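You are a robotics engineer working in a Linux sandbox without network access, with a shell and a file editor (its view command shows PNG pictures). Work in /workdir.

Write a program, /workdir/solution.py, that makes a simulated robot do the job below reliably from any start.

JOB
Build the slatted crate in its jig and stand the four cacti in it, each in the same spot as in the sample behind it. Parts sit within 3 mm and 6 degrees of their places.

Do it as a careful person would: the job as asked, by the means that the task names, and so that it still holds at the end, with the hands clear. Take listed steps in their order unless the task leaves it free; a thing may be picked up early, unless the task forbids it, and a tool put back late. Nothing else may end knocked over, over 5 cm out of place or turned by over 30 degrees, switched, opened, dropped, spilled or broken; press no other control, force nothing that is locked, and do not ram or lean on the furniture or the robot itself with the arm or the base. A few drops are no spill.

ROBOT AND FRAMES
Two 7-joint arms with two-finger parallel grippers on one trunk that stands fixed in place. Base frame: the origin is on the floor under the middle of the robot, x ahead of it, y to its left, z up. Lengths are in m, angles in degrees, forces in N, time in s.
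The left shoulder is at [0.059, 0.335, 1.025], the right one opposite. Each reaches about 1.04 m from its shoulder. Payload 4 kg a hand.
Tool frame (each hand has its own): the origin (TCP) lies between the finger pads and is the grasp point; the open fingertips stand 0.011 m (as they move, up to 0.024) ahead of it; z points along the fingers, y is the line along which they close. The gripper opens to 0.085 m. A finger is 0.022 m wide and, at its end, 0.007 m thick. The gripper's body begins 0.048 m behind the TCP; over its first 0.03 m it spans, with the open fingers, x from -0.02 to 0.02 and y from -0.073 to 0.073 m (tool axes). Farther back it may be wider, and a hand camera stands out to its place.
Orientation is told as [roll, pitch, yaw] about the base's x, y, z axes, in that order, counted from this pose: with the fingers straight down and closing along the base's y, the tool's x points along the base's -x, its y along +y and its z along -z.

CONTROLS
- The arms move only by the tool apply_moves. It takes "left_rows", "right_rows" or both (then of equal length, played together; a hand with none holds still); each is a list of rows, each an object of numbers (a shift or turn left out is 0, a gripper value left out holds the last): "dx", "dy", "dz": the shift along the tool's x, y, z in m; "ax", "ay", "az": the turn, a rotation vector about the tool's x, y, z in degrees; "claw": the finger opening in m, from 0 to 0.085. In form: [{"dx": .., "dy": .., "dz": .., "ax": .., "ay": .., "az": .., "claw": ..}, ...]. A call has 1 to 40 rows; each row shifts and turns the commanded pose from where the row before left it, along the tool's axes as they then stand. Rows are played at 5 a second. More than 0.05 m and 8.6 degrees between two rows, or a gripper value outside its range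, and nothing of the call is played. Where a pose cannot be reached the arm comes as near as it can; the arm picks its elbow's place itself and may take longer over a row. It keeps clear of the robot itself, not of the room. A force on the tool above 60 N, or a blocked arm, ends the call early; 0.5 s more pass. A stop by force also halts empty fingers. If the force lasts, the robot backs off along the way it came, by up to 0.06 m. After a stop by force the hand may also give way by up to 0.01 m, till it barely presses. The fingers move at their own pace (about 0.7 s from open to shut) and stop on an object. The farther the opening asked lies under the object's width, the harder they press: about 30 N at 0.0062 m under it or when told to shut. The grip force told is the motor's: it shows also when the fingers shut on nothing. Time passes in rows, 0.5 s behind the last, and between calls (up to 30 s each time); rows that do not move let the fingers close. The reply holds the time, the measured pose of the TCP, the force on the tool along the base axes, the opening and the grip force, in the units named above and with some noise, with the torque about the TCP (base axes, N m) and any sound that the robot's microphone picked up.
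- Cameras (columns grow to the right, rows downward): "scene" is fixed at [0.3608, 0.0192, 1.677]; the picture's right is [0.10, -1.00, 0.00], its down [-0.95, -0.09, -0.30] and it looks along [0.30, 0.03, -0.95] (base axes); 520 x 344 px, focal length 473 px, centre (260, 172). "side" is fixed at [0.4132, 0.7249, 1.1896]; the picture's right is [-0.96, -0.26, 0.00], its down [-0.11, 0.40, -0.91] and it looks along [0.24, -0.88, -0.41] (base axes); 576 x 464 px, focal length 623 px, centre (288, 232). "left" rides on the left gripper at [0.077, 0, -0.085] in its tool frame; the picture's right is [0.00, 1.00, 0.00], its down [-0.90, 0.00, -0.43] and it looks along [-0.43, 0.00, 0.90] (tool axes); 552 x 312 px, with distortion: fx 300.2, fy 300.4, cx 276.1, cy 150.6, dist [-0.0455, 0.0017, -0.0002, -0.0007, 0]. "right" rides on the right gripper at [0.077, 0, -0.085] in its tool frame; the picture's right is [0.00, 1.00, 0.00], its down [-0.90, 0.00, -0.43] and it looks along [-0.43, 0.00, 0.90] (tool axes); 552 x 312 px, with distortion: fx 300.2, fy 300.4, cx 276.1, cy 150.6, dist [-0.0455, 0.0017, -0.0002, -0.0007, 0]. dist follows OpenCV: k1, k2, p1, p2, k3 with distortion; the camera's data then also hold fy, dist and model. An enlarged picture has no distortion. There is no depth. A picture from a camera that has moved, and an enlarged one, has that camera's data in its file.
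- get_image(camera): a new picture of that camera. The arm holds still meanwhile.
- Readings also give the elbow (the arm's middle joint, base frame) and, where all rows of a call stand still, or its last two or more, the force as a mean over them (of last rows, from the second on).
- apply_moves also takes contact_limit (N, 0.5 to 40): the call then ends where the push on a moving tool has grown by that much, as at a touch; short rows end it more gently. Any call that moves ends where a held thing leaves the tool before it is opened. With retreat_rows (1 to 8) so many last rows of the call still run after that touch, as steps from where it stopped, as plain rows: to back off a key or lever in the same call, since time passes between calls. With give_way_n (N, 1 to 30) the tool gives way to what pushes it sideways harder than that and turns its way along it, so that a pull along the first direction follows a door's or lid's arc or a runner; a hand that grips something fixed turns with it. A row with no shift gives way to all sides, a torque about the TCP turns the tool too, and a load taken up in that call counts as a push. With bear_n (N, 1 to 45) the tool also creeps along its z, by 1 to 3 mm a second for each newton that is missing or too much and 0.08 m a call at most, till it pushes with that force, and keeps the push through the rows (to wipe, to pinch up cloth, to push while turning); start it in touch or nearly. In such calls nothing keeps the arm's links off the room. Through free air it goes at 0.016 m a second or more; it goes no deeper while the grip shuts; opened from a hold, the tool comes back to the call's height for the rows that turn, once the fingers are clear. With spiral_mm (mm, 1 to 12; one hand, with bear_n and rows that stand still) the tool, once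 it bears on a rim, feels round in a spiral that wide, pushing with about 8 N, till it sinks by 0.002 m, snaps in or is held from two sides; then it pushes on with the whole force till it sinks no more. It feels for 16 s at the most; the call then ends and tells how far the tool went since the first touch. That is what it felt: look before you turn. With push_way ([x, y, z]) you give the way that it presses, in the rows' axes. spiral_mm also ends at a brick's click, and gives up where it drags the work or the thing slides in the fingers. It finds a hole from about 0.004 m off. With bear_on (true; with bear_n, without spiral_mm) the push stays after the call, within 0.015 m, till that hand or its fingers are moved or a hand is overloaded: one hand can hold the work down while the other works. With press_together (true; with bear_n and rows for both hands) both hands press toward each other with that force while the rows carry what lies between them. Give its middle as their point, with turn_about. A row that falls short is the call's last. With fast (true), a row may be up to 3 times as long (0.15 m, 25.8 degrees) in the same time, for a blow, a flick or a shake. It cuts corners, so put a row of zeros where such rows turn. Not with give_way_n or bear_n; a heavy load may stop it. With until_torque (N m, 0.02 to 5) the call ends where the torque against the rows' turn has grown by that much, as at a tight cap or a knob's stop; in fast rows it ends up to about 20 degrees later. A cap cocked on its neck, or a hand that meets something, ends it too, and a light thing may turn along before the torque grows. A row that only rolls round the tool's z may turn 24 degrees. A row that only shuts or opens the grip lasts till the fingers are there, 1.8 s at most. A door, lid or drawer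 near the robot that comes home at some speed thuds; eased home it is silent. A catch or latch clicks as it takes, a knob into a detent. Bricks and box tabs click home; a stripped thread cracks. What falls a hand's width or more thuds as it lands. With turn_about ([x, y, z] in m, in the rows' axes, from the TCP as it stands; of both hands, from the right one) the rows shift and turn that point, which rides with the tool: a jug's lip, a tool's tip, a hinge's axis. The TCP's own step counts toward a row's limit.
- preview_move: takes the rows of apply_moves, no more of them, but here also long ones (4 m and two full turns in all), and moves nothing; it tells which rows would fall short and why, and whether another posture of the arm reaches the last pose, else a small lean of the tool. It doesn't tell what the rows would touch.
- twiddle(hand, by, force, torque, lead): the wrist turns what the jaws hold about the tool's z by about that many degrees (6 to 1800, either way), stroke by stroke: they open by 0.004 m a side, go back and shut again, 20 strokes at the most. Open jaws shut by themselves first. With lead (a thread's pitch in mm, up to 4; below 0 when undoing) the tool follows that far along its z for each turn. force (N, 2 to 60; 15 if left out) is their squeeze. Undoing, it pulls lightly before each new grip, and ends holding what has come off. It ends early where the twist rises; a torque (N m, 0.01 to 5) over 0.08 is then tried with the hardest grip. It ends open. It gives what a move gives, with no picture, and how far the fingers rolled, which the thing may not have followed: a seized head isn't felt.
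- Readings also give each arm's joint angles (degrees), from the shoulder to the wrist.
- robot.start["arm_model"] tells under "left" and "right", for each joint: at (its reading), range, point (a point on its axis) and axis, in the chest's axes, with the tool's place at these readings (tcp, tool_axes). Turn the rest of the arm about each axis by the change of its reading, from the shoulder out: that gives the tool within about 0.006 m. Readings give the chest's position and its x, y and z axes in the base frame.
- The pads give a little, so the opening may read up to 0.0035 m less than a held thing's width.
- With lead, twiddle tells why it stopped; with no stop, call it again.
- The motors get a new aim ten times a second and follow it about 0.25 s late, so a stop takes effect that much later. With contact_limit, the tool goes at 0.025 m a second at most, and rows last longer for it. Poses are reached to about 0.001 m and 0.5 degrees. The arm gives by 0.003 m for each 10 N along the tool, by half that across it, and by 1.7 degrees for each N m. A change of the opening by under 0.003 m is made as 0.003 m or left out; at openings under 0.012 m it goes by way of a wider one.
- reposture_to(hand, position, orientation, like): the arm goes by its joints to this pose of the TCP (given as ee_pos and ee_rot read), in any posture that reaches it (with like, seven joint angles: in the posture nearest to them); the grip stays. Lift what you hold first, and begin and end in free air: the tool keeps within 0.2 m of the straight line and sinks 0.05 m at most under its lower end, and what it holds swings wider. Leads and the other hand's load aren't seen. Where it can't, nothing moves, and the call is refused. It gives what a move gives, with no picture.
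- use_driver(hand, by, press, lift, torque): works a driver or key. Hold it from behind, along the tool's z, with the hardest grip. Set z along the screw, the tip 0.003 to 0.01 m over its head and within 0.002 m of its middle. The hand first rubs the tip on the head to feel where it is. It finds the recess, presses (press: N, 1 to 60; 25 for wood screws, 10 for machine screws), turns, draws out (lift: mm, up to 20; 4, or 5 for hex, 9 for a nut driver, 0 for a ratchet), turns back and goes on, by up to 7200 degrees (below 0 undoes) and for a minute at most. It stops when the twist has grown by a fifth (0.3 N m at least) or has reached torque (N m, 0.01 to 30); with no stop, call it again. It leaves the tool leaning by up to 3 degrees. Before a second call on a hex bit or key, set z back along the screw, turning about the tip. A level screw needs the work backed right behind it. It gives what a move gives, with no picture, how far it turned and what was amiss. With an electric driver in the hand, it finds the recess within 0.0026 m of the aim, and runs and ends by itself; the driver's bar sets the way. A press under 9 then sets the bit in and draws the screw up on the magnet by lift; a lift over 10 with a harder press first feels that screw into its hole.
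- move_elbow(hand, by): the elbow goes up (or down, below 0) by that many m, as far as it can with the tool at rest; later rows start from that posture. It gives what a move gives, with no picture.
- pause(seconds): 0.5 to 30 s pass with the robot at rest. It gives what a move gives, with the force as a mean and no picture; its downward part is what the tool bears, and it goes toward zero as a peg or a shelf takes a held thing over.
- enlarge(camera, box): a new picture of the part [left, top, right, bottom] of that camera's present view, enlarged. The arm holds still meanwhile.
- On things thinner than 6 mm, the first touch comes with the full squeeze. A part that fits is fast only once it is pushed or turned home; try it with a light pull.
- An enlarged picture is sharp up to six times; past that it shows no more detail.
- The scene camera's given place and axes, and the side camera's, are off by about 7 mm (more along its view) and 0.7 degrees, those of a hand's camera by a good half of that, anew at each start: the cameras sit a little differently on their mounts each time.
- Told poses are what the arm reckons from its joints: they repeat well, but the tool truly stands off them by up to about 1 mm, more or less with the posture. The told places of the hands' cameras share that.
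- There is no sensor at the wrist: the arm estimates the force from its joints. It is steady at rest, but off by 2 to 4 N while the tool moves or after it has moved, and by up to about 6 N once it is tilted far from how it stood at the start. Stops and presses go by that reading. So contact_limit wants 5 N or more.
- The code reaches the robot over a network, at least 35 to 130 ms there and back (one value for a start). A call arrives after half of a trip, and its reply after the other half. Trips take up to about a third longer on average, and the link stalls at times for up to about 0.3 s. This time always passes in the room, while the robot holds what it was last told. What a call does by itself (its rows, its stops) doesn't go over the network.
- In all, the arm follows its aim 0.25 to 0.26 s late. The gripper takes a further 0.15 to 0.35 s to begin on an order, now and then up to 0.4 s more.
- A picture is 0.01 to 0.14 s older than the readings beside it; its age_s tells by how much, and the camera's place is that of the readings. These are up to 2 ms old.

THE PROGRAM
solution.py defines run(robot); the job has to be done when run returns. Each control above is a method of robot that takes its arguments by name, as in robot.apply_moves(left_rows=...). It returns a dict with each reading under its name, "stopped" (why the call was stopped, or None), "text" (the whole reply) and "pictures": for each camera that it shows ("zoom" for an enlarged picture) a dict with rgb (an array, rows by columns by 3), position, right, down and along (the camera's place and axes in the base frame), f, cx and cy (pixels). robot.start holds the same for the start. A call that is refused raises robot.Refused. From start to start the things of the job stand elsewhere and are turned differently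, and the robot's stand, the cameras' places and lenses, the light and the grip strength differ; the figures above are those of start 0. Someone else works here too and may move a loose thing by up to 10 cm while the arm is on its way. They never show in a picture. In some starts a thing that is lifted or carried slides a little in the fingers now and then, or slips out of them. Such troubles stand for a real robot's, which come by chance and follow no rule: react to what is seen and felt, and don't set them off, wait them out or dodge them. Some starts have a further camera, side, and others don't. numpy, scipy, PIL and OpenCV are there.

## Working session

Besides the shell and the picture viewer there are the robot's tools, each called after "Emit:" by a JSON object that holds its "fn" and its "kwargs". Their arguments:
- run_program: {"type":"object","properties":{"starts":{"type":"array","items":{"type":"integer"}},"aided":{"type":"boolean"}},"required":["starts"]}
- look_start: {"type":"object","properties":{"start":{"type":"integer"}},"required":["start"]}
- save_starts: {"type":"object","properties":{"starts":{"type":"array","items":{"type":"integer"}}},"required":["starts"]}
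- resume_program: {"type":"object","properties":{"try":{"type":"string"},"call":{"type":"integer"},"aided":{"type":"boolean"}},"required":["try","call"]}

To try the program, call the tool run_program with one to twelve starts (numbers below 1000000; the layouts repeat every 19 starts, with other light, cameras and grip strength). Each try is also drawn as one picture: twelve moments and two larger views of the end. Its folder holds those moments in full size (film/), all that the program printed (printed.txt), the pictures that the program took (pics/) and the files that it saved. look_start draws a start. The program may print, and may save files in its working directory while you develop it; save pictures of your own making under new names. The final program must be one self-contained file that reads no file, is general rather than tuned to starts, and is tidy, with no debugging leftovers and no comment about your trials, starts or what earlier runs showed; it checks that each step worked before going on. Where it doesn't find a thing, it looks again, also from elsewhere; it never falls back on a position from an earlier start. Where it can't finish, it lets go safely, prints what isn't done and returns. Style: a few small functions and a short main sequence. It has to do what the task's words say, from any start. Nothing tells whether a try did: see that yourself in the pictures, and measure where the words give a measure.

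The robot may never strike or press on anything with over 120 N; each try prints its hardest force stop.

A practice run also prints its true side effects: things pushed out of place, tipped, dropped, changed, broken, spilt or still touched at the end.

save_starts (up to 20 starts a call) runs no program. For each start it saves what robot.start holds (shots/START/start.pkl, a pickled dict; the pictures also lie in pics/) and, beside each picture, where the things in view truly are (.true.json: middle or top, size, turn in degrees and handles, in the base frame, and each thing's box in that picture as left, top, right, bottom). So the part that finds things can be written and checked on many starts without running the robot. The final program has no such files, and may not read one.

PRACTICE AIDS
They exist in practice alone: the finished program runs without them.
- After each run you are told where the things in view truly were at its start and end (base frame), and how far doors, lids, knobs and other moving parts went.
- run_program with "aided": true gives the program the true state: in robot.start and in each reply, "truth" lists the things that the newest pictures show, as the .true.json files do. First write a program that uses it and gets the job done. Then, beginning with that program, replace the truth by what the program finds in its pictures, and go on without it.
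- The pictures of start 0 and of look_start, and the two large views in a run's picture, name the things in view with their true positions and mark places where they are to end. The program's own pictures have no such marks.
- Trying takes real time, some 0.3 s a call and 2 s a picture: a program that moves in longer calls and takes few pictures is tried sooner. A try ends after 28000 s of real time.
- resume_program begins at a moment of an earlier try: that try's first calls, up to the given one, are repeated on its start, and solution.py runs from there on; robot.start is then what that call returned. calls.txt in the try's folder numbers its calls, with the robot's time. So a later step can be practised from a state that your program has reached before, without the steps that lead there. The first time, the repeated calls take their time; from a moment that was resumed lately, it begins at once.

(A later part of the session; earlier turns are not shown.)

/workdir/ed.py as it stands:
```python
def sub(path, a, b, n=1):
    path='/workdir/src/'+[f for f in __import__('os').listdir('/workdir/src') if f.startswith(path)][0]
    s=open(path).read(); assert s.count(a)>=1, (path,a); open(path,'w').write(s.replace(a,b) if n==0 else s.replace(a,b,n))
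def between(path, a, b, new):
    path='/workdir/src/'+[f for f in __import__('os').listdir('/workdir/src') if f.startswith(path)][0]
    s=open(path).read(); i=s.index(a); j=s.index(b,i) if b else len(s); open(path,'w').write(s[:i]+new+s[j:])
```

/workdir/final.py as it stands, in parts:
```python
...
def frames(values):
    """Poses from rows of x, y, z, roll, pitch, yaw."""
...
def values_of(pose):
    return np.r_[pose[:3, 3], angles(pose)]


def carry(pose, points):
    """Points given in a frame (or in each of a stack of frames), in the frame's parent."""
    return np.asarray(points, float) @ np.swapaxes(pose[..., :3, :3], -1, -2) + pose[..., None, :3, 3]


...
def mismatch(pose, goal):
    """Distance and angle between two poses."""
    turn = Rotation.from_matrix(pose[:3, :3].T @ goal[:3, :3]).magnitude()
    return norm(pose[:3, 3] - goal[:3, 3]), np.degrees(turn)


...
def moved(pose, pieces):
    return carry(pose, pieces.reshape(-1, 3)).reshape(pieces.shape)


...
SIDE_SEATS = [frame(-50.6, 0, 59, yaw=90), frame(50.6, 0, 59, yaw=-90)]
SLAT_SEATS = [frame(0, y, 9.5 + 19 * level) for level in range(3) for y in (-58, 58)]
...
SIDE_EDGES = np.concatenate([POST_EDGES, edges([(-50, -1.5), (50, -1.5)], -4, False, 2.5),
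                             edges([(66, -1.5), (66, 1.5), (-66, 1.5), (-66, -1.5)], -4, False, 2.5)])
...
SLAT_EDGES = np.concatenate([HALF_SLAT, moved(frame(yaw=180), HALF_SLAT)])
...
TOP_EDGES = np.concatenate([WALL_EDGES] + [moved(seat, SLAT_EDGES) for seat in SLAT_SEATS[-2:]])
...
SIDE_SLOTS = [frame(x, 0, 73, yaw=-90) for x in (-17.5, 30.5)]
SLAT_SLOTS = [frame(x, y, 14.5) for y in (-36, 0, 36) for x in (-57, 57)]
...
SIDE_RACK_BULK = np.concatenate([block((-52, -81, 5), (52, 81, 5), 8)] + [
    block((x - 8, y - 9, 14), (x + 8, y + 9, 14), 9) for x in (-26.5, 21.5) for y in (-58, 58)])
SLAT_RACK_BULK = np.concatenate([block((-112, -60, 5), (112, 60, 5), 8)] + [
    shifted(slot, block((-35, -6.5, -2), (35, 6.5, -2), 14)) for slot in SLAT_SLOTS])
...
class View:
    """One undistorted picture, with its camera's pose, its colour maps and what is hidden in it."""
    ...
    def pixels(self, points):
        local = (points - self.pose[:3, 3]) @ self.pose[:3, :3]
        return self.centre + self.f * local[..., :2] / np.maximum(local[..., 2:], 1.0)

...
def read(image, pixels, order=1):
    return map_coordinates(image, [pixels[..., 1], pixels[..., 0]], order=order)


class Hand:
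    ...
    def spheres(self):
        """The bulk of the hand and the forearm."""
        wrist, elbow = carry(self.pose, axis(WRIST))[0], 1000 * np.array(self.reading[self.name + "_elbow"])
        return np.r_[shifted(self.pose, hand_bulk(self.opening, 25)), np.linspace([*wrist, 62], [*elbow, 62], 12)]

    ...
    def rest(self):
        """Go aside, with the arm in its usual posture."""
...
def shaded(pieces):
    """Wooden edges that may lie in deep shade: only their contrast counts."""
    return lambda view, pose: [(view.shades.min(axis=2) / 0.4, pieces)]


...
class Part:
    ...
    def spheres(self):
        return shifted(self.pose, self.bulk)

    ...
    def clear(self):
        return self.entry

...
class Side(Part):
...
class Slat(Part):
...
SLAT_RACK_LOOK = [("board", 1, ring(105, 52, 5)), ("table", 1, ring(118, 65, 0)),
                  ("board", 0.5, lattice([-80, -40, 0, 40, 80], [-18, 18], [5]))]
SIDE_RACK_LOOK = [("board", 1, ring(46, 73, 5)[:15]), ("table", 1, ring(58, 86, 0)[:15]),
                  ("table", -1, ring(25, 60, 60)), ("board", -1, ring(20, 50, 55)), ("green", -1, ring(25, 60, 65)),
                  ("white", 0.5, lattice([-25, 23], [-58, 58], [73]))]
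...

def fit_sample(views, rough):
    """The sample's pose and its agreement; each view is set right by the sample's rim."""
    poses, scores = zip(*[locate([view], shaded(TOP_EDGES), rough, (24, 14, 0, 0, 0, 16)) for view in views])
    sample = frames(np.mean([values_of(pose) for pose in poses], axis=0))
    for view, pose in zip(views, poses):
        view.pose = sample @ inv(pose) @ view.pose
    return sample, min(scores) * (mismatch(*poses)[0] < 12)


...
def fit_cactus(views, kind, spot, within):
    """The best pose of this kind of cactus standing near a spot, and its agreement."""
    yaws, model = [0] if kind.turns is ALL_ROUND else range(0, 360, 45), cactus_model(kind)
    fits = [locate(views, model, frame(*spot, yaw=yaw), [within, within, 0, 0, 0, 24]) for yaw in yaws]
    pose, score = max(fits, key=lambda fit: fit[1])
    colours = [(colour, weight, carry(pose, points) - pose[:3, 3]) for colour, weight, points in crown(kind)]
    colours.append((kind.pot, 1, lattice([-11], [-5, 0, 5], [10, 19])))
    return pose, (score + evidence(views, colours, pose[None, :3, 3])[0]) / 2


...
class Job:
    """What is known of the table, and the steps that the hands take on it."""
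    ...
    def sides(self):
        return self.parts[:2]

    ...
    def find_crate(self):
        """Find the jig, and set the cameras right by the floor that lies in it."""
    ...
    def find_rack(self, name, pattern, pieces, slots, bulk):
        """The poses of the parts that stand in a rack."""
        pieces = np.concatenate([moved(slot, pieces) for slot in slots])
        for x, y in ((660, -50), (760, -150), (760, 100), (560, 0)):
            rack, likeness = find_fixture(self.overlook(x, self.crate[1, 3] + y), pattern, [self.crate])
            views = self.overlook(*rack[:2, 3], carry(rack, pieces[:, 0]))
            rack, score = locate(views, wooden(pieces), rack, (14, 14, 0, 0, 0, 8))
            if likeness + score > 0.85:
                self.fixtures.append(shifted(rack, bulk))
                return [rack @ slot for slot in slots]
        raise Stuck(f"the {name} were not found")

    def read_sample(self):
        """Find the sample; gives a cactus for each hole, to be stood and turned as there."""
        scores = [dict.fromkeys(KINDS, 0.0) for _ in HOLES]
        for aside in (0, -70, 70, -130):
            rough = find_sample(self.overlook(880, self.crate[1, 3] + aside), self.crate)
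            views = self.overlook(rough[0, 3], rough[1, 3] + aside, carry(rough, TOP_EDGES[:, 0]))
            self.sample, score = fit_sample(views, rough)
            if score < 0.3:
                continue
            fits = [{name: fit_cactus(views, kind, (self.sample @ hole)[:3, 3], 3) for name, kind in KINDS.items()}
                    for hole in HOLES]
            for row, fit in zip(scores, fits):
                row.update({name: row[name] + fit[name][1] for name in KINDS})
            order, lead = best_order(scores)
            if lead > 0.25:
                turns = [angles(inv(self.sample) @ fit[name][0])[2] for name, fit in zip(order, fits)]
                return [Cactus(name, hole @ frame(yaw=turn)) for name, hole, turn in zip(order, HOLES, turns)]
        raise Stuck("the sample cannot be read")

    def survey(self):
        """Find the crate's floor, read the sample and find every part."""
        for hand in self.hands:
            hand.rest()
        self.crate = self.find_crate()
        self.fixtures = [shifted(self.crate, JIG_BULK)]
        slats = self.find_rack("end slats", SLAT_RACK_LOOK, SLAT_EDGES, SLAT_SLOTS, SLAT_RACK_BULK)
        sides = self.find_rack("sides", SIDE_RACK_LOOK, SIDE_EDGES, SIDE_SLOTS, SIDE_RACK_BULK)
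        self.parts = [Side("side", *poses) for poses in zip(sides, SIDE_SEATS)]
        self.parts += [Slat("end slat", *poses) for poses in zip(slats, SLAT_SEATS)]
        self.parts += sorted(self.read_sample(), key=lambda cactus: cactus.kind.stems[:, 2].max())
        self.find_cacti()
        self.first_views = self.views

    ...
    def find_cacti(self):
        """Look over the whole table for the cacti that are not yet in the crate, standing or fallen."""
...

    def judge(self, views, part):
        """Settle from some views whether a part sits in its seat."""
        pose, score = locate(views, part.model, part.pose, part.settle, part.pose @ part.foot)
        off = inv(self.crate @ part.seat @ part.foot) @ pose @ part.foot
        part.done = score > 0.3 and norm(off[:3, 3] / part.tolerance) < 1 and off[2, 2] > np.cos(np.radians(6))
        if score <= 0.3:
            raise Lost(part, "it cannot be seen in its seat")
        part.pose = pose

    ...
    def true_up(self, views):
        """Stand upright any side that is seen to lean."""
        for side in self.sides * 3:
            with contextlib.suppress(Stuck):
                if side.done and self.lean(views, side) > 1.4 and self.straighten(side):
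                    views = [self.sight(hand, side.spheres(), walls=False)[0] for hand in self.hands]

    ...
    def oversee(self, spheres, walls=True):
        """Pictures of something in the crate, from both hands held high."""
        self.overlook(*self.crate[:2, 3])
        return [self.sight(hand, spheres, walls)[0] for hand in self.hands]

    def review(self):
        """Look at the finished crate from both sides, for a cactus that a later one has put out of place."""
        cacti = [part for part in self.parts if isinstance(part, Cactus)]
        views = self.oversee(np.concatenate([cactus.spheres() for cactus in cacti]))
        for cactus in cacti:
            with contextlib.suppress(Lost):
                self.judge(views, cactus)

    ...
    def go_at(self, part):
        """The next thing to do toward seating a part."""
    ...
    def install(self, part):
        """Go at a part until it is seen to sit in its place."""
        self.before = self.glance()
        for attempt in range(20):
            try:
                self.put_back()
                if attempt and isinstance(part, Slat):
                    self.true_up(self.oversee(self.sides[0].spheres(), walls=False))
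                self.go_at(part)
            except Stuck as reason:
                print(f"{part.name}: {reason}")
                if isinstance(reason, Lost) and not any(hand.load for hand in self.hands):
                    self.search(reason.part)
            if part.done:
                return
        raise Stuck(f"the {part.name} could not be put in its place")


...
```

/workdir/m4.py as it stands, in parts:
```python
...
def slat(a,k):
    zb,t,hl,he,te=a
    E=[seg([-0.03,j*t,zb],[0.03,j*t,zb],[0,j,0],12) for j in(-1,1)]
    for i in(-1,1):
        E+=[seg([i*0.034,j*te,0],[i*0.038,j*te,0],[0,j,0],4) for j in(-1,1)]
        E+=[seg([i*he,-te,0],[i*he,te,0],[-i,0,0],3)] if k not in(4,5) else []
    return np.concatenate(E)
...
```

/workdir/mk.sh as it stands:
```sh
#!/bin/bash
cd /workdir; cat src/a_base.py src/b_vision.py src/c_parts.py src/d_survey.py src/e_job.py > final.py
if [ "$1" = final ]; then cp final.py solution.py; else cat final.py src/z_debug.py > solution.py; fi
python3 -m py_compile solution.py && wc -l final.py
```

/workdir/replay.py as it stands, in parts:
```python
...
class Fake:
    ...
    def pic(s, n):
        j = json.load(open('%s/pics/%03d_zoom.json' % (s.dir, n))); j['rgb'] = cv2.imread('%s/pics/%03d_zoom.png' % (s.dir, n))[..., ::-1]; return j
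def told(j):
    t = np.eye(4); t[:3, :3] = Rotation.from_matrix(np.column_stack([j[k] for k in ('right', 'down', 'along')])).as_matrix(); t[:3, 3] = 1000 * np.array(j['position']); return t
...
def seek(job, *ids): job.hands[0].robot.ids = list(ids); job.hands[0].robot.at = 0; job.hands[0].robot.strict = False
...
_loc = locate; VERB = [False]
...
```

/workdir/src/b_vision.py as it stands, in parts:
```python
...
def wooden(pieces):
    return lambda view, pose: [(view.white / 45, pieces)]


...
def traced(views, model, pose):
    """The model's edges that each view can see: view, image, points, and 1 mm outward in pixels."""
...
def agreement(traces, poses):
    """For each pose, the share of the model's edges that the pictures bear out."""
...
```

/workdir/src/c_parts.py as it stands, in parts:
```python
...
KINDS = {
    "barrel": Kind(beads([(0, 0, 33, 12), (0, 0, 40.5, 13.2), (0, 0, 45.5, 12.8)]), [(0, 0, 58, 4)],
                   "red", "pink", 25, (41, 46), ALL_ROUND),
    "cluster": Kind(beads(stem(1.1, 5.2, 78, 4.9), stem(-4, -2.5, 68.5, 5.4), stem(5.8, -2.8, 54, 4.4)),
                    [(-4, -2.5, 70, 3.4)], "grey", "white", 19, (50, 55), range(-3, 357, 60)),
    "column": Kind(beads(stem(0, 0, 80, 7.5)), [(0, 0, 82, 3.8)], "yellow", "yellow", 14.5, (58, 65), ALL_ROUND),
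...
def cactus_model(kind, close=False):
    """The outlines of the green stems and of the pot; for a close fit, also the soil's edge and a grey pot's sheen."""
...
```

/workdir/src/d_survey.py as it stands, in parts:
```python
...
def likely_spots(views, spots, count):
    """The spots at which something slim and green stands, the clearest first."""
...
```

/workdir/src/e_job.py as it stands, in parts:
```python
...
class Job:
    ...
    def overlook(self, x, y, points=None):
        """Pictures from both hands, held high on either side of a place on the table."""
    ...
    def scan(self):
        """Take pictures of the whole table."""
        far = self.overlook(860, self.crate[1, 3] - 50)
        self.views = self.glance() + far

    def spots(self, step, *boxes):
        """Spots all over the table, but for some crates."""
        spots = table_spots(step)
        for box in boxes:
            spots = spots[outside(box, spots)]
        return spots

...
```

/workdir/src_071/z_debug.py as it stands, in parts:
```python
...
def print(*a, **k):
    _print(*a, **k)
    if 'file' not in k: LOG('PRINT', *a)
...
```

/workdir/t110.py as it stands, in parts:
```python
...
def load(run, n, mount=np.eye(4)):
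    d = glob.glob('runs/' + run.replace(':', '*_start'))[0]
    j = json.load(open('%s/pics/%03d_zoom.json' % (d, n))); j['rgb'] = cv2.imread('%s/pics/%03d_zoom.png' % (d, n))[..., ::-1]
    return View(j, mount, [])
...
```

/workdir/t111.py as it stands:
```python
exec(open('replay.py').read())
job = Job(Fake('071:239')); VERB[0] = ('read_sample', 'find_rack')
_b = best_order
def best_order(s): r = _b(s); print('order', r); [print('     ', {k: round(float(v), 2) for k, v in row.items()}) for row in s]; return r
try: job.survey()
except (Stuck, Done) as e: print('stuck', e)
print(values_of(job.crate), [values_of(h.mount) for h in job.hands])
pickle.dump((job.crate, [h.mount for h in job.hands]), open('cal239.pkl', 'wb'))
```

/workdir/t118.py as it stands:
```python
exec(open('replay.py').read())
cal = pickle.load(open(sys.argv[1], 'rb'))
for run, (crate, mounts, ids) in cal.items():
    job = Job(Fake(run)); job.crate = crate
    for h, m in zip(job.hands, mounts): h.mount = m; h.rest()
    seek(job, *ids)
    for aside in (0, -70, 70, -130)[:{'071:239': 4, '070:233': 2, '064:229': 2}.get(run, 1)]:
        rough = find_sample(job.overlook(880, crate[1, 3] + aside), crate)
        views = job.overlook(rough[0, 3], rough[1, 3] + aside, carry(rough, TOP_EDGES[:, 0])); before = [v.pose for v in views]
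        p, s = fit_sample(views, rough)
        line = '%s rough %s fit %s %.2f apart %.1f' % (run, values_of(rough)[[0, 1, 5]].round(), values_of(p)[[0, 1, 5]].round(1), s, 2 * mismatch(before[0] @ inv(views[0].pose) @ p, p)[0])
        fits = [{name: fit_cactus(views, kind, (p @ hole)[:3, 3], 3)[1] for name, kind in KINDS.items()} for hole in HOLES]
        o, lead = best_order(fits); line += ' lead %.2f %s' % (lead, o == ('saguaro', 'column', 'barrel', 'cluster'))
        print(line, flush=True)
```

```bash
cd /workdir && python3 - <<'E'
from ed import *
sub('e','''    def judge(self, views, part):
        """Settle from some views whether a part sits in its seat."""''','''    def judge(self, views, part, least=0.3):
        """Settle from some views whether a part sits in its seat."""''')
sub('e','''        part.done = score > 0.3 and norm(off[:3, 3] / part.tolerance) < 1 and off[2, 2] > np.cos(np.radians(6))
        if score <= 0.3:''','''        part.done = score > least and norm(off[:3, 3] / part.tolerance) < 1 and off[2, 2] > np.cos(np.radians(6))
        if score <= least:''')
sub('e','''    def review(self):''','''    def reconsider(self, slat):
        """Look at the crate anew: the sides may lean, and a slat last known at its seat may sit in it after all."""
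        views = self.oversee(self.sides[0].spheres(), walls=False)
        if mismatch(slat.pose, self.crate @ slat.seat)[0] < 10:
            with contextlib.suppress(Lost):
                self.judge(views, slat, 0.5)
        self.true_up(views)

    def review(self):''')
sub('e','''                    self.true_up(self.oversee(self.sides[0].spheres(), walls=False))
                self.go_at(part)
''','''                    self.reconsider(part)
                if not part.done:
                    self.go_at(part)
''')
E
./mk.sh final; awk 'length>120' final.py
cat > t120.py <<'E'
exec(open('replay.py').read())
cal = pickle.load(open(sys.argv[1], 'rb'))
_ff = find_fixture; _fc = fit_cactus; log = []
def find_fixture(*a): r = _ff(*a); log.append('fx %.2f' % r[1]); return r
VERB[0] = False
_l2 = locate
def locate(*a, **k):
    r = _loc(*a, **k); who = sys._getframe(1).f_code.co_name
    if who == 'find_rack': log.append('rack %.2f' % r[1])
    return r
_fl = fit_floor
def fit_floor(*a): r = _fl(*a); log.append('%.2f' % r[1]); return r
for run, (crate, mounts, ids) in cal.items():
    if run == '071:239': continue
    job = Job(Fake(run)); r = job.hands[0].robot; r.strict = False; log.clear(); fit_cactus = _fc
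    for h in job.hands: h.rest()
    job.crate = job.find_crate()
    job.find_rack("end slats", SLAT_RACK_LOOK, SLAT_EDGES, SLAT_SLOTS, SLAT_RACK_BULK)
    job.find_rack("sides", SIDE_RACK_LOOK, SIDE_EDGES, SIDE_SLOTS, SIDE_RACK_BULK)
    job.parts = job.read_sample()
    if run in ('070:233', '064:229'): r.at += 4
    sc = []
    def fit_cactus(views, kind, spot, w): x = _fc(views, kind, spot, w); sc.append((views[0].id, x[1])); return x
    job.find_fallen = lambda part: log.append('MISSING ' + part.name)
    job.find_cacti()
    by = {}
    for i, s in sc: by.setdefault(i, []).append(round(float(s), 2))
    print(run, ' '.join(log), [sorted(v)[::-1][:2] for v in by.values()], flush=True)
E
(OMP_NUM_THREADS=1 python3 t120.py calA.pkl > a.txt 2>&1 &  OMP_NUM_THREADS=1 python3 t120.py calB.pkl > b.txt 2>&1; wait); cat a.txt b.txt
```

```text
1743 final.py
064:220 fx 0.72 0.97 0.91 0.98 0.99 0.99 0.91 0.99 0.99 fx 0.72 rack 0.89 fx 0.57 rack 0.58 [[0.78, 0.35], [0.74, 0.23], [0.8, 0.35], [0.83]]
064:221 fx 0.83 0.94 0.86 0.92 0.96 0.96 0.92 0.97 0.99 fx 0.79 rack 0.74 fx 0.52 rack 0.74 MISSING column cactus MISSING cluster cactus [[0.82, 0.25], [0.0, 0.0], [0.0, 0.0], [0.8, 0.34], [0.0, 0.0], [0.0, 0.0], [0.14, 0.0], [0.39, 0.15]]
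064:222 fx 0.75 0.96 0.99 0.93 0.99 0.96 0.98 0.98 0.99 fx 0.78 rack 0.64 fx 0.59 rack 0.47 [[0.72, 0.34], [0.7, 0.26], [0.88, 0.35], [0.59]]
064:223 fx 0.81 0.98 0.99 0.99 0.99 0.98 0.99 0.98 0.99 fx 0.78 rack 0.56 fx 0.52 rack 0.55 [[0.56, 0.27], [0.55, 0.2], [0.7, 0.36], [0.72]]
064:224 fx 0.74 0.98 0.96 0.97 0.99 0.97 0.81 0.85 0.99 fx 0.75 rack 0.98 fx 0.63 rack 0.98 [[0.78, 0.3], [0.81, 0.37], [0.73, 0.3], [0.78]]
064:225 fx 0.72 0.97 0.98 0.99 0.99 0.97 0.99 0.99 0.99 fx 0.66 rack 0.99 fx 0.62 rack 0.98 [[0.73, 0.37], [0.82, 0.3], [0.75, 0.2], [0.72]]
064:226 fx 0.84 0.97 0.99 0.99 0.99 0.97 0.99 0.98 0.99 fx 0.77 rack 0.97 fx 0.67 rack 0.98 [[0.86, 0.36], [0.77, 0.3], [0.9, 0.27], [0.73]]
064:227 fx 0.75 0.95 0.99 0.98 0.99 0.96 0.98 0.97 0.99 fx 0.76 rack 0.55 fx 0.46 rack 0.59 [[0.73, 0.25], [0.82, 0.31], [0.71, 0.3], [0.9]]
064:228 fx 0.81 0.98 0.98 0.99 0.99 0.98 0.99 0.99 0.99 fx 0.81 rack 0.96 fx 0.59 rack 0.69 [[0.75, 0.27], [0.81, 0.32], [0.68, 0.26], [0.75]]
064:229 fx 0.78 0.97 0.99 0.94 0.99 0.96 0.98 0.98 0.99 fx 0.76 rack 0.85 fx 0.41 rack 0.52 [[0.61, 0.33], [0.49, 0.29], [0.61, 0.28], [0.68]]
064:230 fx 0.82 0.98 0.98 0.97 0.99 0.98 0.99 0.98 0.99 fx 0.77 rack 0.68 fx 0.66 rack 0.98 [[0.84, 0.27], [0.84, 0.3], [0.86, 0.13], [0.74]]
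064:231 fx 0.79 0.94 0.96 0.94 0.98 0.96 0.99 0.95 0.98 fx 0.77 rack 0.97 fx 0.51 rack 0.94 [[0.75, 0.29], [0.87, 0.15], [0.81, 0.23], [0.83]]
070:232 fx 0.86 0.98 0.98 0.99 0.99 0.98 0.93 0.99 0.99 fx 0.78 rack 0.84 fx 0.65 rack 0.98 [[0.86, 0.17], [0.48, 0.17], [0.48, 0.07], [0.89]]
070:233 fx 0.73 0.97 0.99 0.98 0.99 0.93 0.92 0.93 0.99 fx 0.71 rack 0.83 fx 0.62 rack 0.78 [[0.7, 0.44], [0.63, 0.36], [0.67, 0.31], [0.66]]
070:234 fx 0.69 0.97 0.97 0.90 0.99 0.95 0.90 0.96 0.98 fx 0.73 rack 0.94 fx 0.56 rack 0.61 [[0.72, 0.29], [0.71, 0.29], [0.75, 0.35], [0.65]]
070:235 fx 0.85 0.97 0.99 0.99 0.99 0.97 0.98 0.96 0.99 fx 0.81 rack 0.83 fx 0.66 rack 0.62 [[0.83, 0.25], [0.69, 0.18], [0.75, 0.37], [0.76]]
070:236 fx 0.80 0.97 0.99 0.97 0.99 0.98 0.99 0.99 0.99 fx 0.74 rack 0.97 fx 0.66 rack 0.98 [[0.83, 0.28], [0.87, 0.28], [0.79, 0.28], [0.8]]
070:237 fx 0.77 0.97 0.91 0.87 0.99 0.96 0.97 0.96 0.99 fx 0.69 rack 0.48 fx 0.54 rack 0.52 [[0.62, 0.2], [0.61, 0.23], [0.71, 0.36], [0.56]]
071:238 fx 0.79 0.96 0.90 0.89 0.99 0.95 0.99 0.97 0.99 fx 0.69 rack 0.79 fx 0.59 rack 0.95 [[0.8, 0.37], [0.84, 0.24], [0.78, 0.34], [0.82]]
071:240 fx 0.85 0.97 0.96 0.99 0.99 0.97 0.94 0.94 0.99 fx 0.80 rack 0.44 fx 0.53 rack 0.45 [[0.79, 0.22], [0.9, 0.33], [0.63, 0.1], [0.77]]
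071:241 fx 0.81 0.98 0.99 0.99 0.99 0.97 0.96 0.95 0.99 fx 0.80 rack 0.99 fx 0.67 rack 0.98 MISSING column cactus MISSING cluster cactus [[0.87, 0.21], [0.0, 0.0], [0.0, 0.0], [0.64, 0.44], [0.0, 0.0], [0.06, 0.0], [0.0, 0.0], [0.0, 0.0]]
```

```bash
cd /workdir && cat > t121.py <<'E'
exec(open('replay.py').read())
cal = pickle.load(open(sys.argv[1], 'rb'))
def apart(views, model, rough, spread):
    poses, scores = zip(*[locate([view], model, rough, spread) for view in views])
    return frames(np.mean([values_of(pose) for pose in poses], axis=0)), scores, mismatch(*poses)[0]
for run, (crate, mounts, ids) in cal.items():
    job = Job(Fake(run)); job.crate = crate; L, R = job.hands; r = L.robot
    for h, m in zip(job.hands, mounts): h.mount = m; h.rest()
    allids = list(r.ids); k = allids.index(ids[0]); seek(job, *allids[k - 8:k]); line = run
    y0 = round((crate[1, 3] - 10) / 50) * 50 + 10
    for pattern, pieces, slots, true in ((SLAT_RACK_LOOK, SLAT_EDGES, SLAT_SLOTS, (683, y0 + 185)), (SIDE_RACK_LOOK, SIDE_EDGES, SIDE_SLOTS, (752, y0 - 195))):
        pieces = np.concatenate([moved(slot, pieces) for slot in slots])
        rack, likeness = find_fixture(job.overlook(660, crate[1, 3] - 50), pattern, [crate])
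        views = job.overlook(*rack[:2, 3], carry(rack, pieces[:, 0]))
        p, s = locate(views, wooden(pieces), rack, (14, 14, 0, 0, 0, 8))
        q, ss, d = apart(views, wooden(pieces), rack, (14, 14, 0, 0, 0, 8))
        line += ' | joint %s %.2f apart %s %s %.1f' % ((values_of(p)[[0, 1, 5]] - [*true, 0]).round(1), s, (values_of(q)[[0, 1, 5]] - [*true, 0]).round(1), np.array(ss), d)
    print(line, flush=True)
E
(OMP_NUM_THREADS=1 python3 t121.py calA.pkl > a.txt 2>&1 &  OMP_NUM_THREADS=1 python3 t121.py calB.pkl > b.txt 2>&1; wait); cat a.txt b.txt
cat > t122.py <<'E'
exec(open('replay.py').read())
cal = {**pickle.load(open('calA.pkl', 'rb')), **pickle.load(open('calB.pkl', 'rb'))}
for run in sys.argv[1:]:
    crate, mounts, ids = cal[run]
    job = Job(Fake(run)); job.crate = crate; L, R = job.hands; r = L.robot
    for h, m in zip(job.hands, mounts): h.mount = m; h.rest()
    allids = list(r.ids); k = allids.index(ids[0]); seek(job, *allids[k:]); job.parts = job.read_sample(); r.at += 4 * (run in ('070:233', '064:229'))
    job.scan(); spots = likely_spots(job.views, job.spots(3, job.sample, job.crate), 8); at = r.at
    for i in range(4):
        j = r.pic(r.ids[at + 2 * i]); t = told(j) @ mounts[0]; v = View(j, mounts[0], [])
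        spot = min(spots, key=lambda s: norm(v.pixels(s + [0, 0, 47]) - [276, 156]))
        r.at = at + 2 * i; views = job.overlook(*spot[:2]); line = '%s %s' % (run, spot[:2])
        for name, kind in KINDS.items():
            pose, s = fit_cactus(views, kind, spot, 10); m = cactus_model(kind); joint = agreement(list(traced(views, m, pose)), pose[None])[0]
            single = np.mean([locate([view], m, pose, (4, 4, 0, 0, 0, 0))[1] for view in views])
            line += ' | %s %.2f -> %.2f' % (name[:3], s, s + (single - joint) / 2)
        print(line, flush=True)
E
(OMP_NUM_THREADS=1 python3 t122.py 070:232 064:229 064:223 > a.txt 2>&1 &  OMP_NUM_THREADS=1 python3 t122.py 070:237 070:233 071:241 > b.txt 2>&1; wait); cat a.txt b.txt
```

```text
064:220 | joint [ 1.7 -0.6  0.1] 0.89 apart [ 1.  -0.1  0.2] [0.99 0.98] 2.7 | joint [-0.3  0.6  0.3] 0.58 apart [-1.3  0.2  0.2] [0.98 0.98] 2.3
064:221 | joint [3.  0.4 0.5] 0.74 apart [ 2.3 -0.3  0. ] [0.99 0.97] 2.1 | joint [ 0.1 -1.7 -0.4] 0.74 apart [ 0.5 -0.6  0.1] [0.97 0.98] 2.3
064:222 | joint [ 2.1 -0.7 -0.4] 0.64 apart [2.1 0.4 0.2] [0.98 0.98] 4.0 | joint [-1.1 -0.8 -0.2] 0.47 apart [0.3 0.2 0.2] [0.98 0.98] 3.4
064:223 | joint [ 0.4  0.8 -0. ] 0.56 apart [ 2.  -0.3 -0.2] [0.98 0.98] 3.9 | joint [-0.1  1.2 -0. ] 0.55 apart [-1.2  0.6 -0.1] [0.98 0.98] 2.2
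064:224 | joint [ 1.1 -1.5 -0.5] 0.98 apart [ 1.5 -1.4 -0.4] [0.98 0.99] 1.7 | joint [-1.2 -1.6 -0.3] 0.98 apart [-1.5 -1.6 -0.4] [0.98 0.98] 0.8
064:225 | joint [ 0.1 -0.4  0.1] 0.99 apart [ 0.1 -0.4  0.1] [0.99 0.98] 0.3 | joint [-3.3  0.2  0.3] 0.98 apart [-2.8  0.1  0.2] [0.98 0.98] 1.2
064:226 | joint [ 1.7 -1.2 -0.2] 0.97 apart [ 0.9 -1.2 -0.2] [0.98 0.97] 1.7 | joint [-1.5 -1.  -0.3] 0.98 apart [-1.5 -1.1 -0.1] [0.98 0.98] 0.5
064:227 | joint [0.3 0.2 0.7] 0.55 apart [ 0.4 -0.1 -0.3] [0.98 0.98] 2.4 | joint [-0.6  0.8 -0.4] 0.59 apart [-1.4 -0.2 -0.3] [0.98 0.98] 2.5
064:228 | joint [-1.2 -0.2 -0.1] 0.96 apart [-0.5 -0.3 -0.3] [1.   0.97] 2.1 | joint [-2.4 -1.4 -0. ] 0.69 apart [-3.  -0.5 -0.3] [0.98 0.98] 2.0
064:229 | joint [-0.3  1.  -0.1] 0.85 apart [0.3 0.8 0.2] [0.97 0.98] 5.6 | joint [-4.4 -0.2  0.5] 0.52 apart [-2.1  0.5  0.3] [0.98 0.98] 4.8
064:230 | joint [ 3.3  0.3 -0.4] 0.68 apart [ 3.3 -0.6 -0.3] [0.98 0.99] 1.6 | joint [ 0.8 -1.1 -0.2] 0.98 apart [ 0.7 -1.1 -0.2] [0.98 0.98] 0.4
064:231 | joint [ 0.4  0.3 -0.1] 0.97 apart [ 0.  -0.   0.1] [0.97 0.95] 2.5 | joint [-2.7 -0.4  0.3] 0.94 apart [-3.   0.1  0.1] [0.98 0.98] 1.3
070:232 | joint [ 1.  -0.6  0.1] 0.84 apart [ 0.8 -0.3 -0.3] [0.98 0.99] 1.5 | joint [-0.8 -0.5 -0.2] 0.98 apart [-0.8 -0.5 -0.3] [0.98 0.98] 0.5
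070:233 | joint [-0.2 -2.7 -0.6] 0.83 apart [ 1.6 -2.2 -0.4] [1.   0.98] 2.4 | joint [-0.5 -1.8 -0.1] 0.78 apart [-1.4 -2.1 -0.3] [0.98 0.98] 1.8
070:234 | joint [-0.6 -1.7 -0.5] 0.94 apart [-0.3 -1.8 -0.4] [0.97 0.95] 2.9 | joint [-3.8 -1.5 -0.5] 0.61 apart [-2.5 -1.5 -0.4] [0.98 0.98] 2.6
070:235 | joint [-0.8 -0.2 -0.3] 0.83 apart [0.4 0.3 0.1] [0.98 1.  ] 2.6 | joint [-1.2 -1.  -0.2] 0.62 apart [-2.  -0.   0.1] [0.98 0.98] 2.4
070:236 | joint [ 0.3 -0.6 -0.2] 0.97 apart [ 0.5 -0.7 -0.2] [0.96 0.99] 0.8 | joint [-1.4 -0.5 -0.2] 0.98 apart [-1.4 -0.8 -0.2] [0.98 0.98] 0.6
070:237 | joint [ 2.5 -1.5  1.1] 0.48 apart [ 1.9 -1.8 -0.2] [0.99 0.97] 3.0 | joint [-0.  -0.  -0.2] 0.52 apart [-1.1 -1.5 -0.2] [0.98 0.98] 3.6
071:238 | joint [ 1.8  1.4 -0.2] 0.79 apart [ 1.8  0.7 -0.1] [0.97 0.97] 1.5 | joint [-0.4  0.2  0.1] 0.95 apart [-1.   0.5 -0.1] [0.98 0.98] 1.3
071:239 | joint [ 1.7 -0.5 -0.2] 0.92 apart [ 2.2 -0.5 -0.2] [0.99 0.96] 4.2 | joint [ 1.3 -0.5 -0. ] 0.57 apart [-0.1 -0.6 -0.1] [0.98 0.98] 2.8
071:240 | joint [ 1.6  0.1 -0.1] 0.44 apart [ 2.  -1.2 -0.2] [0.98 0.98] 2.6 | joint [-1.3 -0.1 -0.1] 0.45 apart [-2.3 -1.4 -0.1] [0.98 0.98] 3.2
071:241 | joint [ 0.1 -0.3 -0.1] 0.99 apart [ 1.4 -0.2 -0.1] [0.98 0.95] 0.7 | joint [-2.4  0.1 -0.1] 0.98 apart [-2.4 -0.1 -0.1] [0.98 0.98] 0.6
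070:232 [ 636. -249.] | bar 0.86 -> 0.86 | clu 0.12 -> 0.11 | col 0.17 -> 0.17 | sag 0.17 -> 0.17
070:232 [ 558. -264.] | bar 0.22 -> 0.25 | clu 0.92 -> 0.92 | col 0.27 -> 0.27 | sag 0.30 -> 0.31
070:232 [ 591. -171.] | bar 0.25 -> 0.26 | clu 0.32 -> 0.31 | col 0.29 -> 0.29 | sag 0.82 -> 0.83
070:232 [ 915. -165.] | bar 0.30 -> 0.31 | clu 0.41 -> 0.42 | col 0.89 -> 0.89 | sag 0.27 -> 0.27
064:229 [ 537. -144.] | bar 0.61 -> 0.80 | clu 0.33 -> 0.34 | col 0.20 -> 0.21 | sag 0.11 -> 0.11
064:229 [543. -87.] | bar 0.24 -> 0.24 | clu 0.49 -> 0.50 | col 0.29 -> 0.30 | sag 0.23 -> 0.25
064:229 [525. -24.] | bar 0.32 -> 0.34 | clu 0.32 -> 0.32 | col 0.61 -> 0.79 | sag 0.28 -> 0.29
064:229 [ 897. -324.] | bar 0.23 -> 0.22 | clu 0.33 -> 0.33 | col 0.35 -> 0.36 | sag 0.68 -> 0.72
064:223 [ 681. -204.] | bar 0.68 -> 0.78 | clu 0.26 -> 0.25 | col 0.23 -> 0.22 | sag 0.18 -> 0.18
064:223 [ 693. -105.] | bar 0.25 -> 0.25 | clu 0.80 -> 0.85 | col 0.26 -> 0.26 | sag 0.22 -> 0.21
064:223 [558.  96.] | bar 0.26 -> 0.26 | clu 0.32 -> 0.33 | col 0.70 -> 0.80 | sag 0.36 -> 0.36
064:223 [762. -75.] | bar 0.19 -> 0.20 | clu 0.30 -> 0.31 | col 0.31 -> 0.28 | sag 0.72 -> 0.76
070:237 [ 579. -309.] | bar 0.62 -> 0.79 | clu 0.16 -> 0.15 | col 0.20 -> 0.21 | sag 0.07 -> 0.09
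070:237 [ 567. -183.] | bar 0.24 -> 0.26 | clu 0.61 -> 0.64 | col 0.23 -> 0.25 | sag 0.21 -> 0.22
070:237 [546.  18.] | bar 0.32 -> 0.35 | clu 0.30 -> 0.30 | col 0.71 -> 0.81 | sag 0.36 -> 0.37
070:237 [ 816. -279.] | bar 0.14 -> 0.15 | clu 0.32 -> 0.32 | col 0.29 -> 0.30 | sag 0.56 -> 0.63
070:233 [594. -45.] | bar 0.70 -> 0.76 | clu 0.44 -> 0.42 | col 0.23 -> 0.23 | sag 0.09 -> 0.08
070:233 [615. 177.] | bar 0.30 -> 0.32 | clu 0.36 -> 0.37 | col 0.63 -> 0.66 | sag 0.33 -> 0.35
070:233 [ 534. -162.] | bar 0.26 -> 0.27 | clu 0.31 -> 0.36 | col 0.27 -> 0.26 | sag 0.67 -> 0.73
070:233 [ 537. -225.] | bar 0.25 -> 0.27 | clu 0.66 -> 0.66 | col 0.23 -> 0.24 | sag 0.25 -> 0.24
071:241 [573. -57.] | bar 0.87 -> 0.87 | clu 0.17 -> 0.14 | col 0.21 -> 0.21 | sag 0.12 -> 0.12
071:241 [ 762. -246.] | bar 0.32 -> 0.35 | clu 0.37 -> 0.38 | col 0.76 -> 0.81 | sag 0.41 -> 0.46
071:241 [ 627. -201.] | bar 0.24 -> 0.24 | clu 0.80 -> 0.81 | col 0.18 -> 0.18 | sag 0.26 -> 0.28
071:241 [ 813. -123.] | bar 0.17 -> 0.18 | clu 0.44 -> 0.44 | col 0.25 -> 0.25 | sag 0.64 -> 0.63
```

```bash
cd /workdir && python3 - <<'E'
from ed import *
sub('d','''def fit_sample(views, rough):
    """The sample's pose and its agreement; each view is set right by the sample's rim."""
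    poses, scores = zip(*[locate([view], shaded(TOP_EDGES), rough, (24, 14, 0, 0, 0, 16)) for view in views])
    sample = frames(np.mean([values_of(pose) for pose in poses], axis=0))
    for view, pose in zip(views, poses):
        view.pose = sample @ inv(pose) @ view.pose
    return sample, min(scores) * (mismatch(*poses)[0] < 12)
''','''def reconcile(views, model, rough, spread):
    """The mean of the poses in which two views show a thing, and its agreement; both views are set right by it."""
    poses, scores = zip(*[locate([view], model, rough, spread) for view in views])
    mean = frames(np.mean([values_of(pose) for pose in poses], axis=0))
    for view, pose in zip(views, poses):
        view.pose = mean @ inv(pose) @ view.pose
    return mean, min(scores) * (mismatch(*poses)[0] < 14)
''')
sub('e','''            self.sample, score = fit_sample(views, rough)
''','''            self.sample, score = reconcile(views, shaded(TOP_EDGES), rough, (24, 14, 0, 0, 0, 16))
''')
sub('e','''            rack, score = locate(views, wooden(pieces), rack, (14, 14, 0, 0, 0, 8))
            if likeness + score > 0.85:''','''            rack, score = reconcile(views, wooden(pieces), rack, (14, 14, 0, 0, 0, 8))
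            if likeness + score > 0.95:''')
sub('d','''    pose, score = max(fits, key=lambda fit: fit[1])
    colours = [(colour, weight''','''    pose, _ = max(fits, key=lambda fit: fit[1])
    score = np.mean([locate([view], model, pose, (0.4 * within, 0.4 * within, 0, 0, 0, 0))[1] for view in views])
    colours = [(colour, weight''')
E
./mk.sh final; awk 'length>120' final.py
sed -i 's/fit_sample(views, rough)/reconcile(views, shaded(TOP_EDGES), rough, (24, 14, 0, 0, 0, 16))/' t118.py
(OMP_NUM_THREADS=1 python3 t118.py calA.pkl > a.txt 2>&1 &  OMP_NUM_THREADS=1 python3 t118.py calB.pkl > b.txt 2>&1; wait); cat a.txt b.txt | awk '{print $1, $(NF-5), $(NF-2), $(NF-1), $NF}' | tr '\n' ';'; echo; python3 t111.py | tail -12
```

```text
1744 final.py
064:220 0.64 lead 0.49 True;064:221 0.89 lead 0.49 True;064:222 0.92 lead 0.60 True;064:223 0.74 lead 0.48 True;064:224 0.78 lead 0.49 True;064:225 0.91 lead 0.62 True;064:226 0.91 lead 0.58 True;064:227 0.89 lead 0.56 True;064:228 0.78 lead 0.58 True;064:229 0.75 lead 0.58 True;064:229 0.76 lead 0.48 True;064:230 0.71 lead 0.54 True;064:231 0.79 lead 0.50 True;070:232 0.91 lead 0.64 True;070:233 0.66 lead 0.38 True;070:233 0.51 lead 0.37 True;070:234 0.55 lead 0.44 True;070:235 0.70 lead 0.55 True;070:236 0.54 lead 0.50 True;070:237 0.91 lead 0.59 True;071:238 0.68 lead 0.42 True;071:239 0.52 lead 0.38 True;071:239 0.58 lead 0.30 True;071:239 0.14 lead 0.04 False;071:239 0.55 lead 0.36 True;071:240 0.90 lead 0.56 True;071:241 0.77 lead 0.61 True;
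  (picture 131 left is off by 21 )
  (picture 133 right is off by 21 )
  (picture 138 left is off by 111 )
  (picture 140 right is off by 112 )
  (picture 149 left is off by 278 )
  (picture 151 right is off by 285 )
  (picture 167 left is off by 140 )
  (picture 169 right is off by 141 )
  (picture 173 left is off by 435 )
  (picture 175 right is off by 427 )
stuck 
[678.44 -40.23 747.84   0.    -0.01  -0.03] [array([ 2.2 , -2.46, -8.49, -0.52,  0.36, -0.17]), array([-3.92,  2.16, -0.12,  0.69, -0.29,  0.18])]
```

```bash
cd /workdir && python3 - <<'E'
from ed import *
sub('e','''        self.parts = [Side("side", *poses) for poses in zip(sides, SIDE_SEATS)]
        self.parts += [Slat("end slat", *poses) for poses in zip(slats, SLAT_SEATS)]
        self.parts += sorted(self.read_sample(), key=lambda cactus: cactus.kind.stems[:, 2].max())
''','''        cacti = sorted(self.read_sample(), key=lambda cactus: cactus.kind.stems[:, 2].max())
        self.parts = [Side("side", *poses) for poses in zip(sides, SIDE_SEATS)]
        self.parts += [Slat("end slat", *poses) for poses in zip(slats, SLAT_SEATS)] + cacti
''')
E
./mk.sh final; awk 'length>120' final.py; diff solution_071.py solution.py
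```

```text
1744 final.py
505a506,510
> def shaded(pieces):
>     """Wooden edges that may lie in deep shade: only their contrast counts."""
>     return lambda view, pose: [(view.shades.min(axis=2) / 0.4, pieces)]
> 
> 
819a825
>     tolerance = (12, 3, 3)  # lengthwise the grooves set its place, and hide its ends
900a907,915
> def reconcile(views, model, rough, spread):
>     """The mean of the poses in which two views show a thing, and its agreement; both views are set right by it."""
>     poses, scores = zip(*[locate([view], model, rough, spread) for view in views])
>     mean = frames(np.mean([values_of(pose) for pose in poses], axis=0))
>     for view, pose in zip(views, poses):
>         view.pose = mean @ inv(pose) @ view.pose
>     return mean, min(scores) * (mismatch(*poses)[0] < 14)
> 
> 
921c936,937
<     pose, score = max(fits, key=lambda fit: fit[1])
---
>     pose, _ = max(fits, key=lambda fit: fit[1])
>     score = np.mean([locate([view], model, pose, (0.4 * within, 0.4 * within, 0, 0, 0, 0))[1] for view in views])
1214,1215c1230,1231
<             rack, score = locate(views, wooden(pieces), rack, (14, 14, 0, 0, 0, 8))
<             if likeness + score > 0.85:
---
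>             rack, score = reconcile(views, wooden(pieces), rack, (14, 14, 0, 0, 0, 8))
>             if likeness + score > 0.95:
1226,1227c1242,1243
<             self.sample, score = locate(views, wooden(TOP_EDGES), rough, (14, 14, 3, 0, 0, 8))
<             if score < 0.35:
---
>             self.sample, score = reconcile(views, shaded(TOP_EDGES), rough, (24, 14, 0, 0, 0, 16))
>             if score < 0.3:
1246a1263
>         cacti = sorted(self.read_sample(), key=lambda cactus: cactus.kind.stems[:, 2].max())
1248,1249c1265
<         self.parts += [Slat("end slat", *poses) for poses in zip(slats, SLAT_SEATS)]
<         self.parts += sorted(self.read_sample(), key=lambda cactus: cactus.kind.stems[:, 2].max())
---
>         self.parts += [Slat("end slat", *poses) for poses in zip(slats, SLAT_SEATS)] + cacti
1604c1620
<     def judge(self, views, part):
---
>     def judge(self, views, part, least=0.3):
1608,1609c1624,1625
<         part.done = score > 0.3 and norm(off[:3, 3] / part.tolerance) < 1 and off[2, 2] > np.cos(np.radians(6))
<         if score <= 0.3:
---
>         part.done = score > least and norm(off[:3, 3] / part.tolerance) < 1 and off[2, 2] > np.cos(np.radians(6))
>         if score <= least:
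1636a1653,1660
>     def reconsider(self, slat):
>         """Look at the crate anew: the sides may lean, and a slat last known at its seat may sit in it after all."""
>         views = self.oversee(self.sides[0].spheres(), walls=False)
>         if mismatch(slat.pose, self.crate @ slat.seat)[0] < 10:
>             with contextlib.suppress(Lost):
>                 self.judge(views, slat, 0.5)
>         self.true_up(views)
> 
1694,1695c1718,1720
<                     self.true_up(self.oversee(self.sides[0].spheres(), walls=False))
<                 self.go_at(part)
---
>                     self.reconsider(part)
>                 if not part.done:
>                     self.go_at(part)
```

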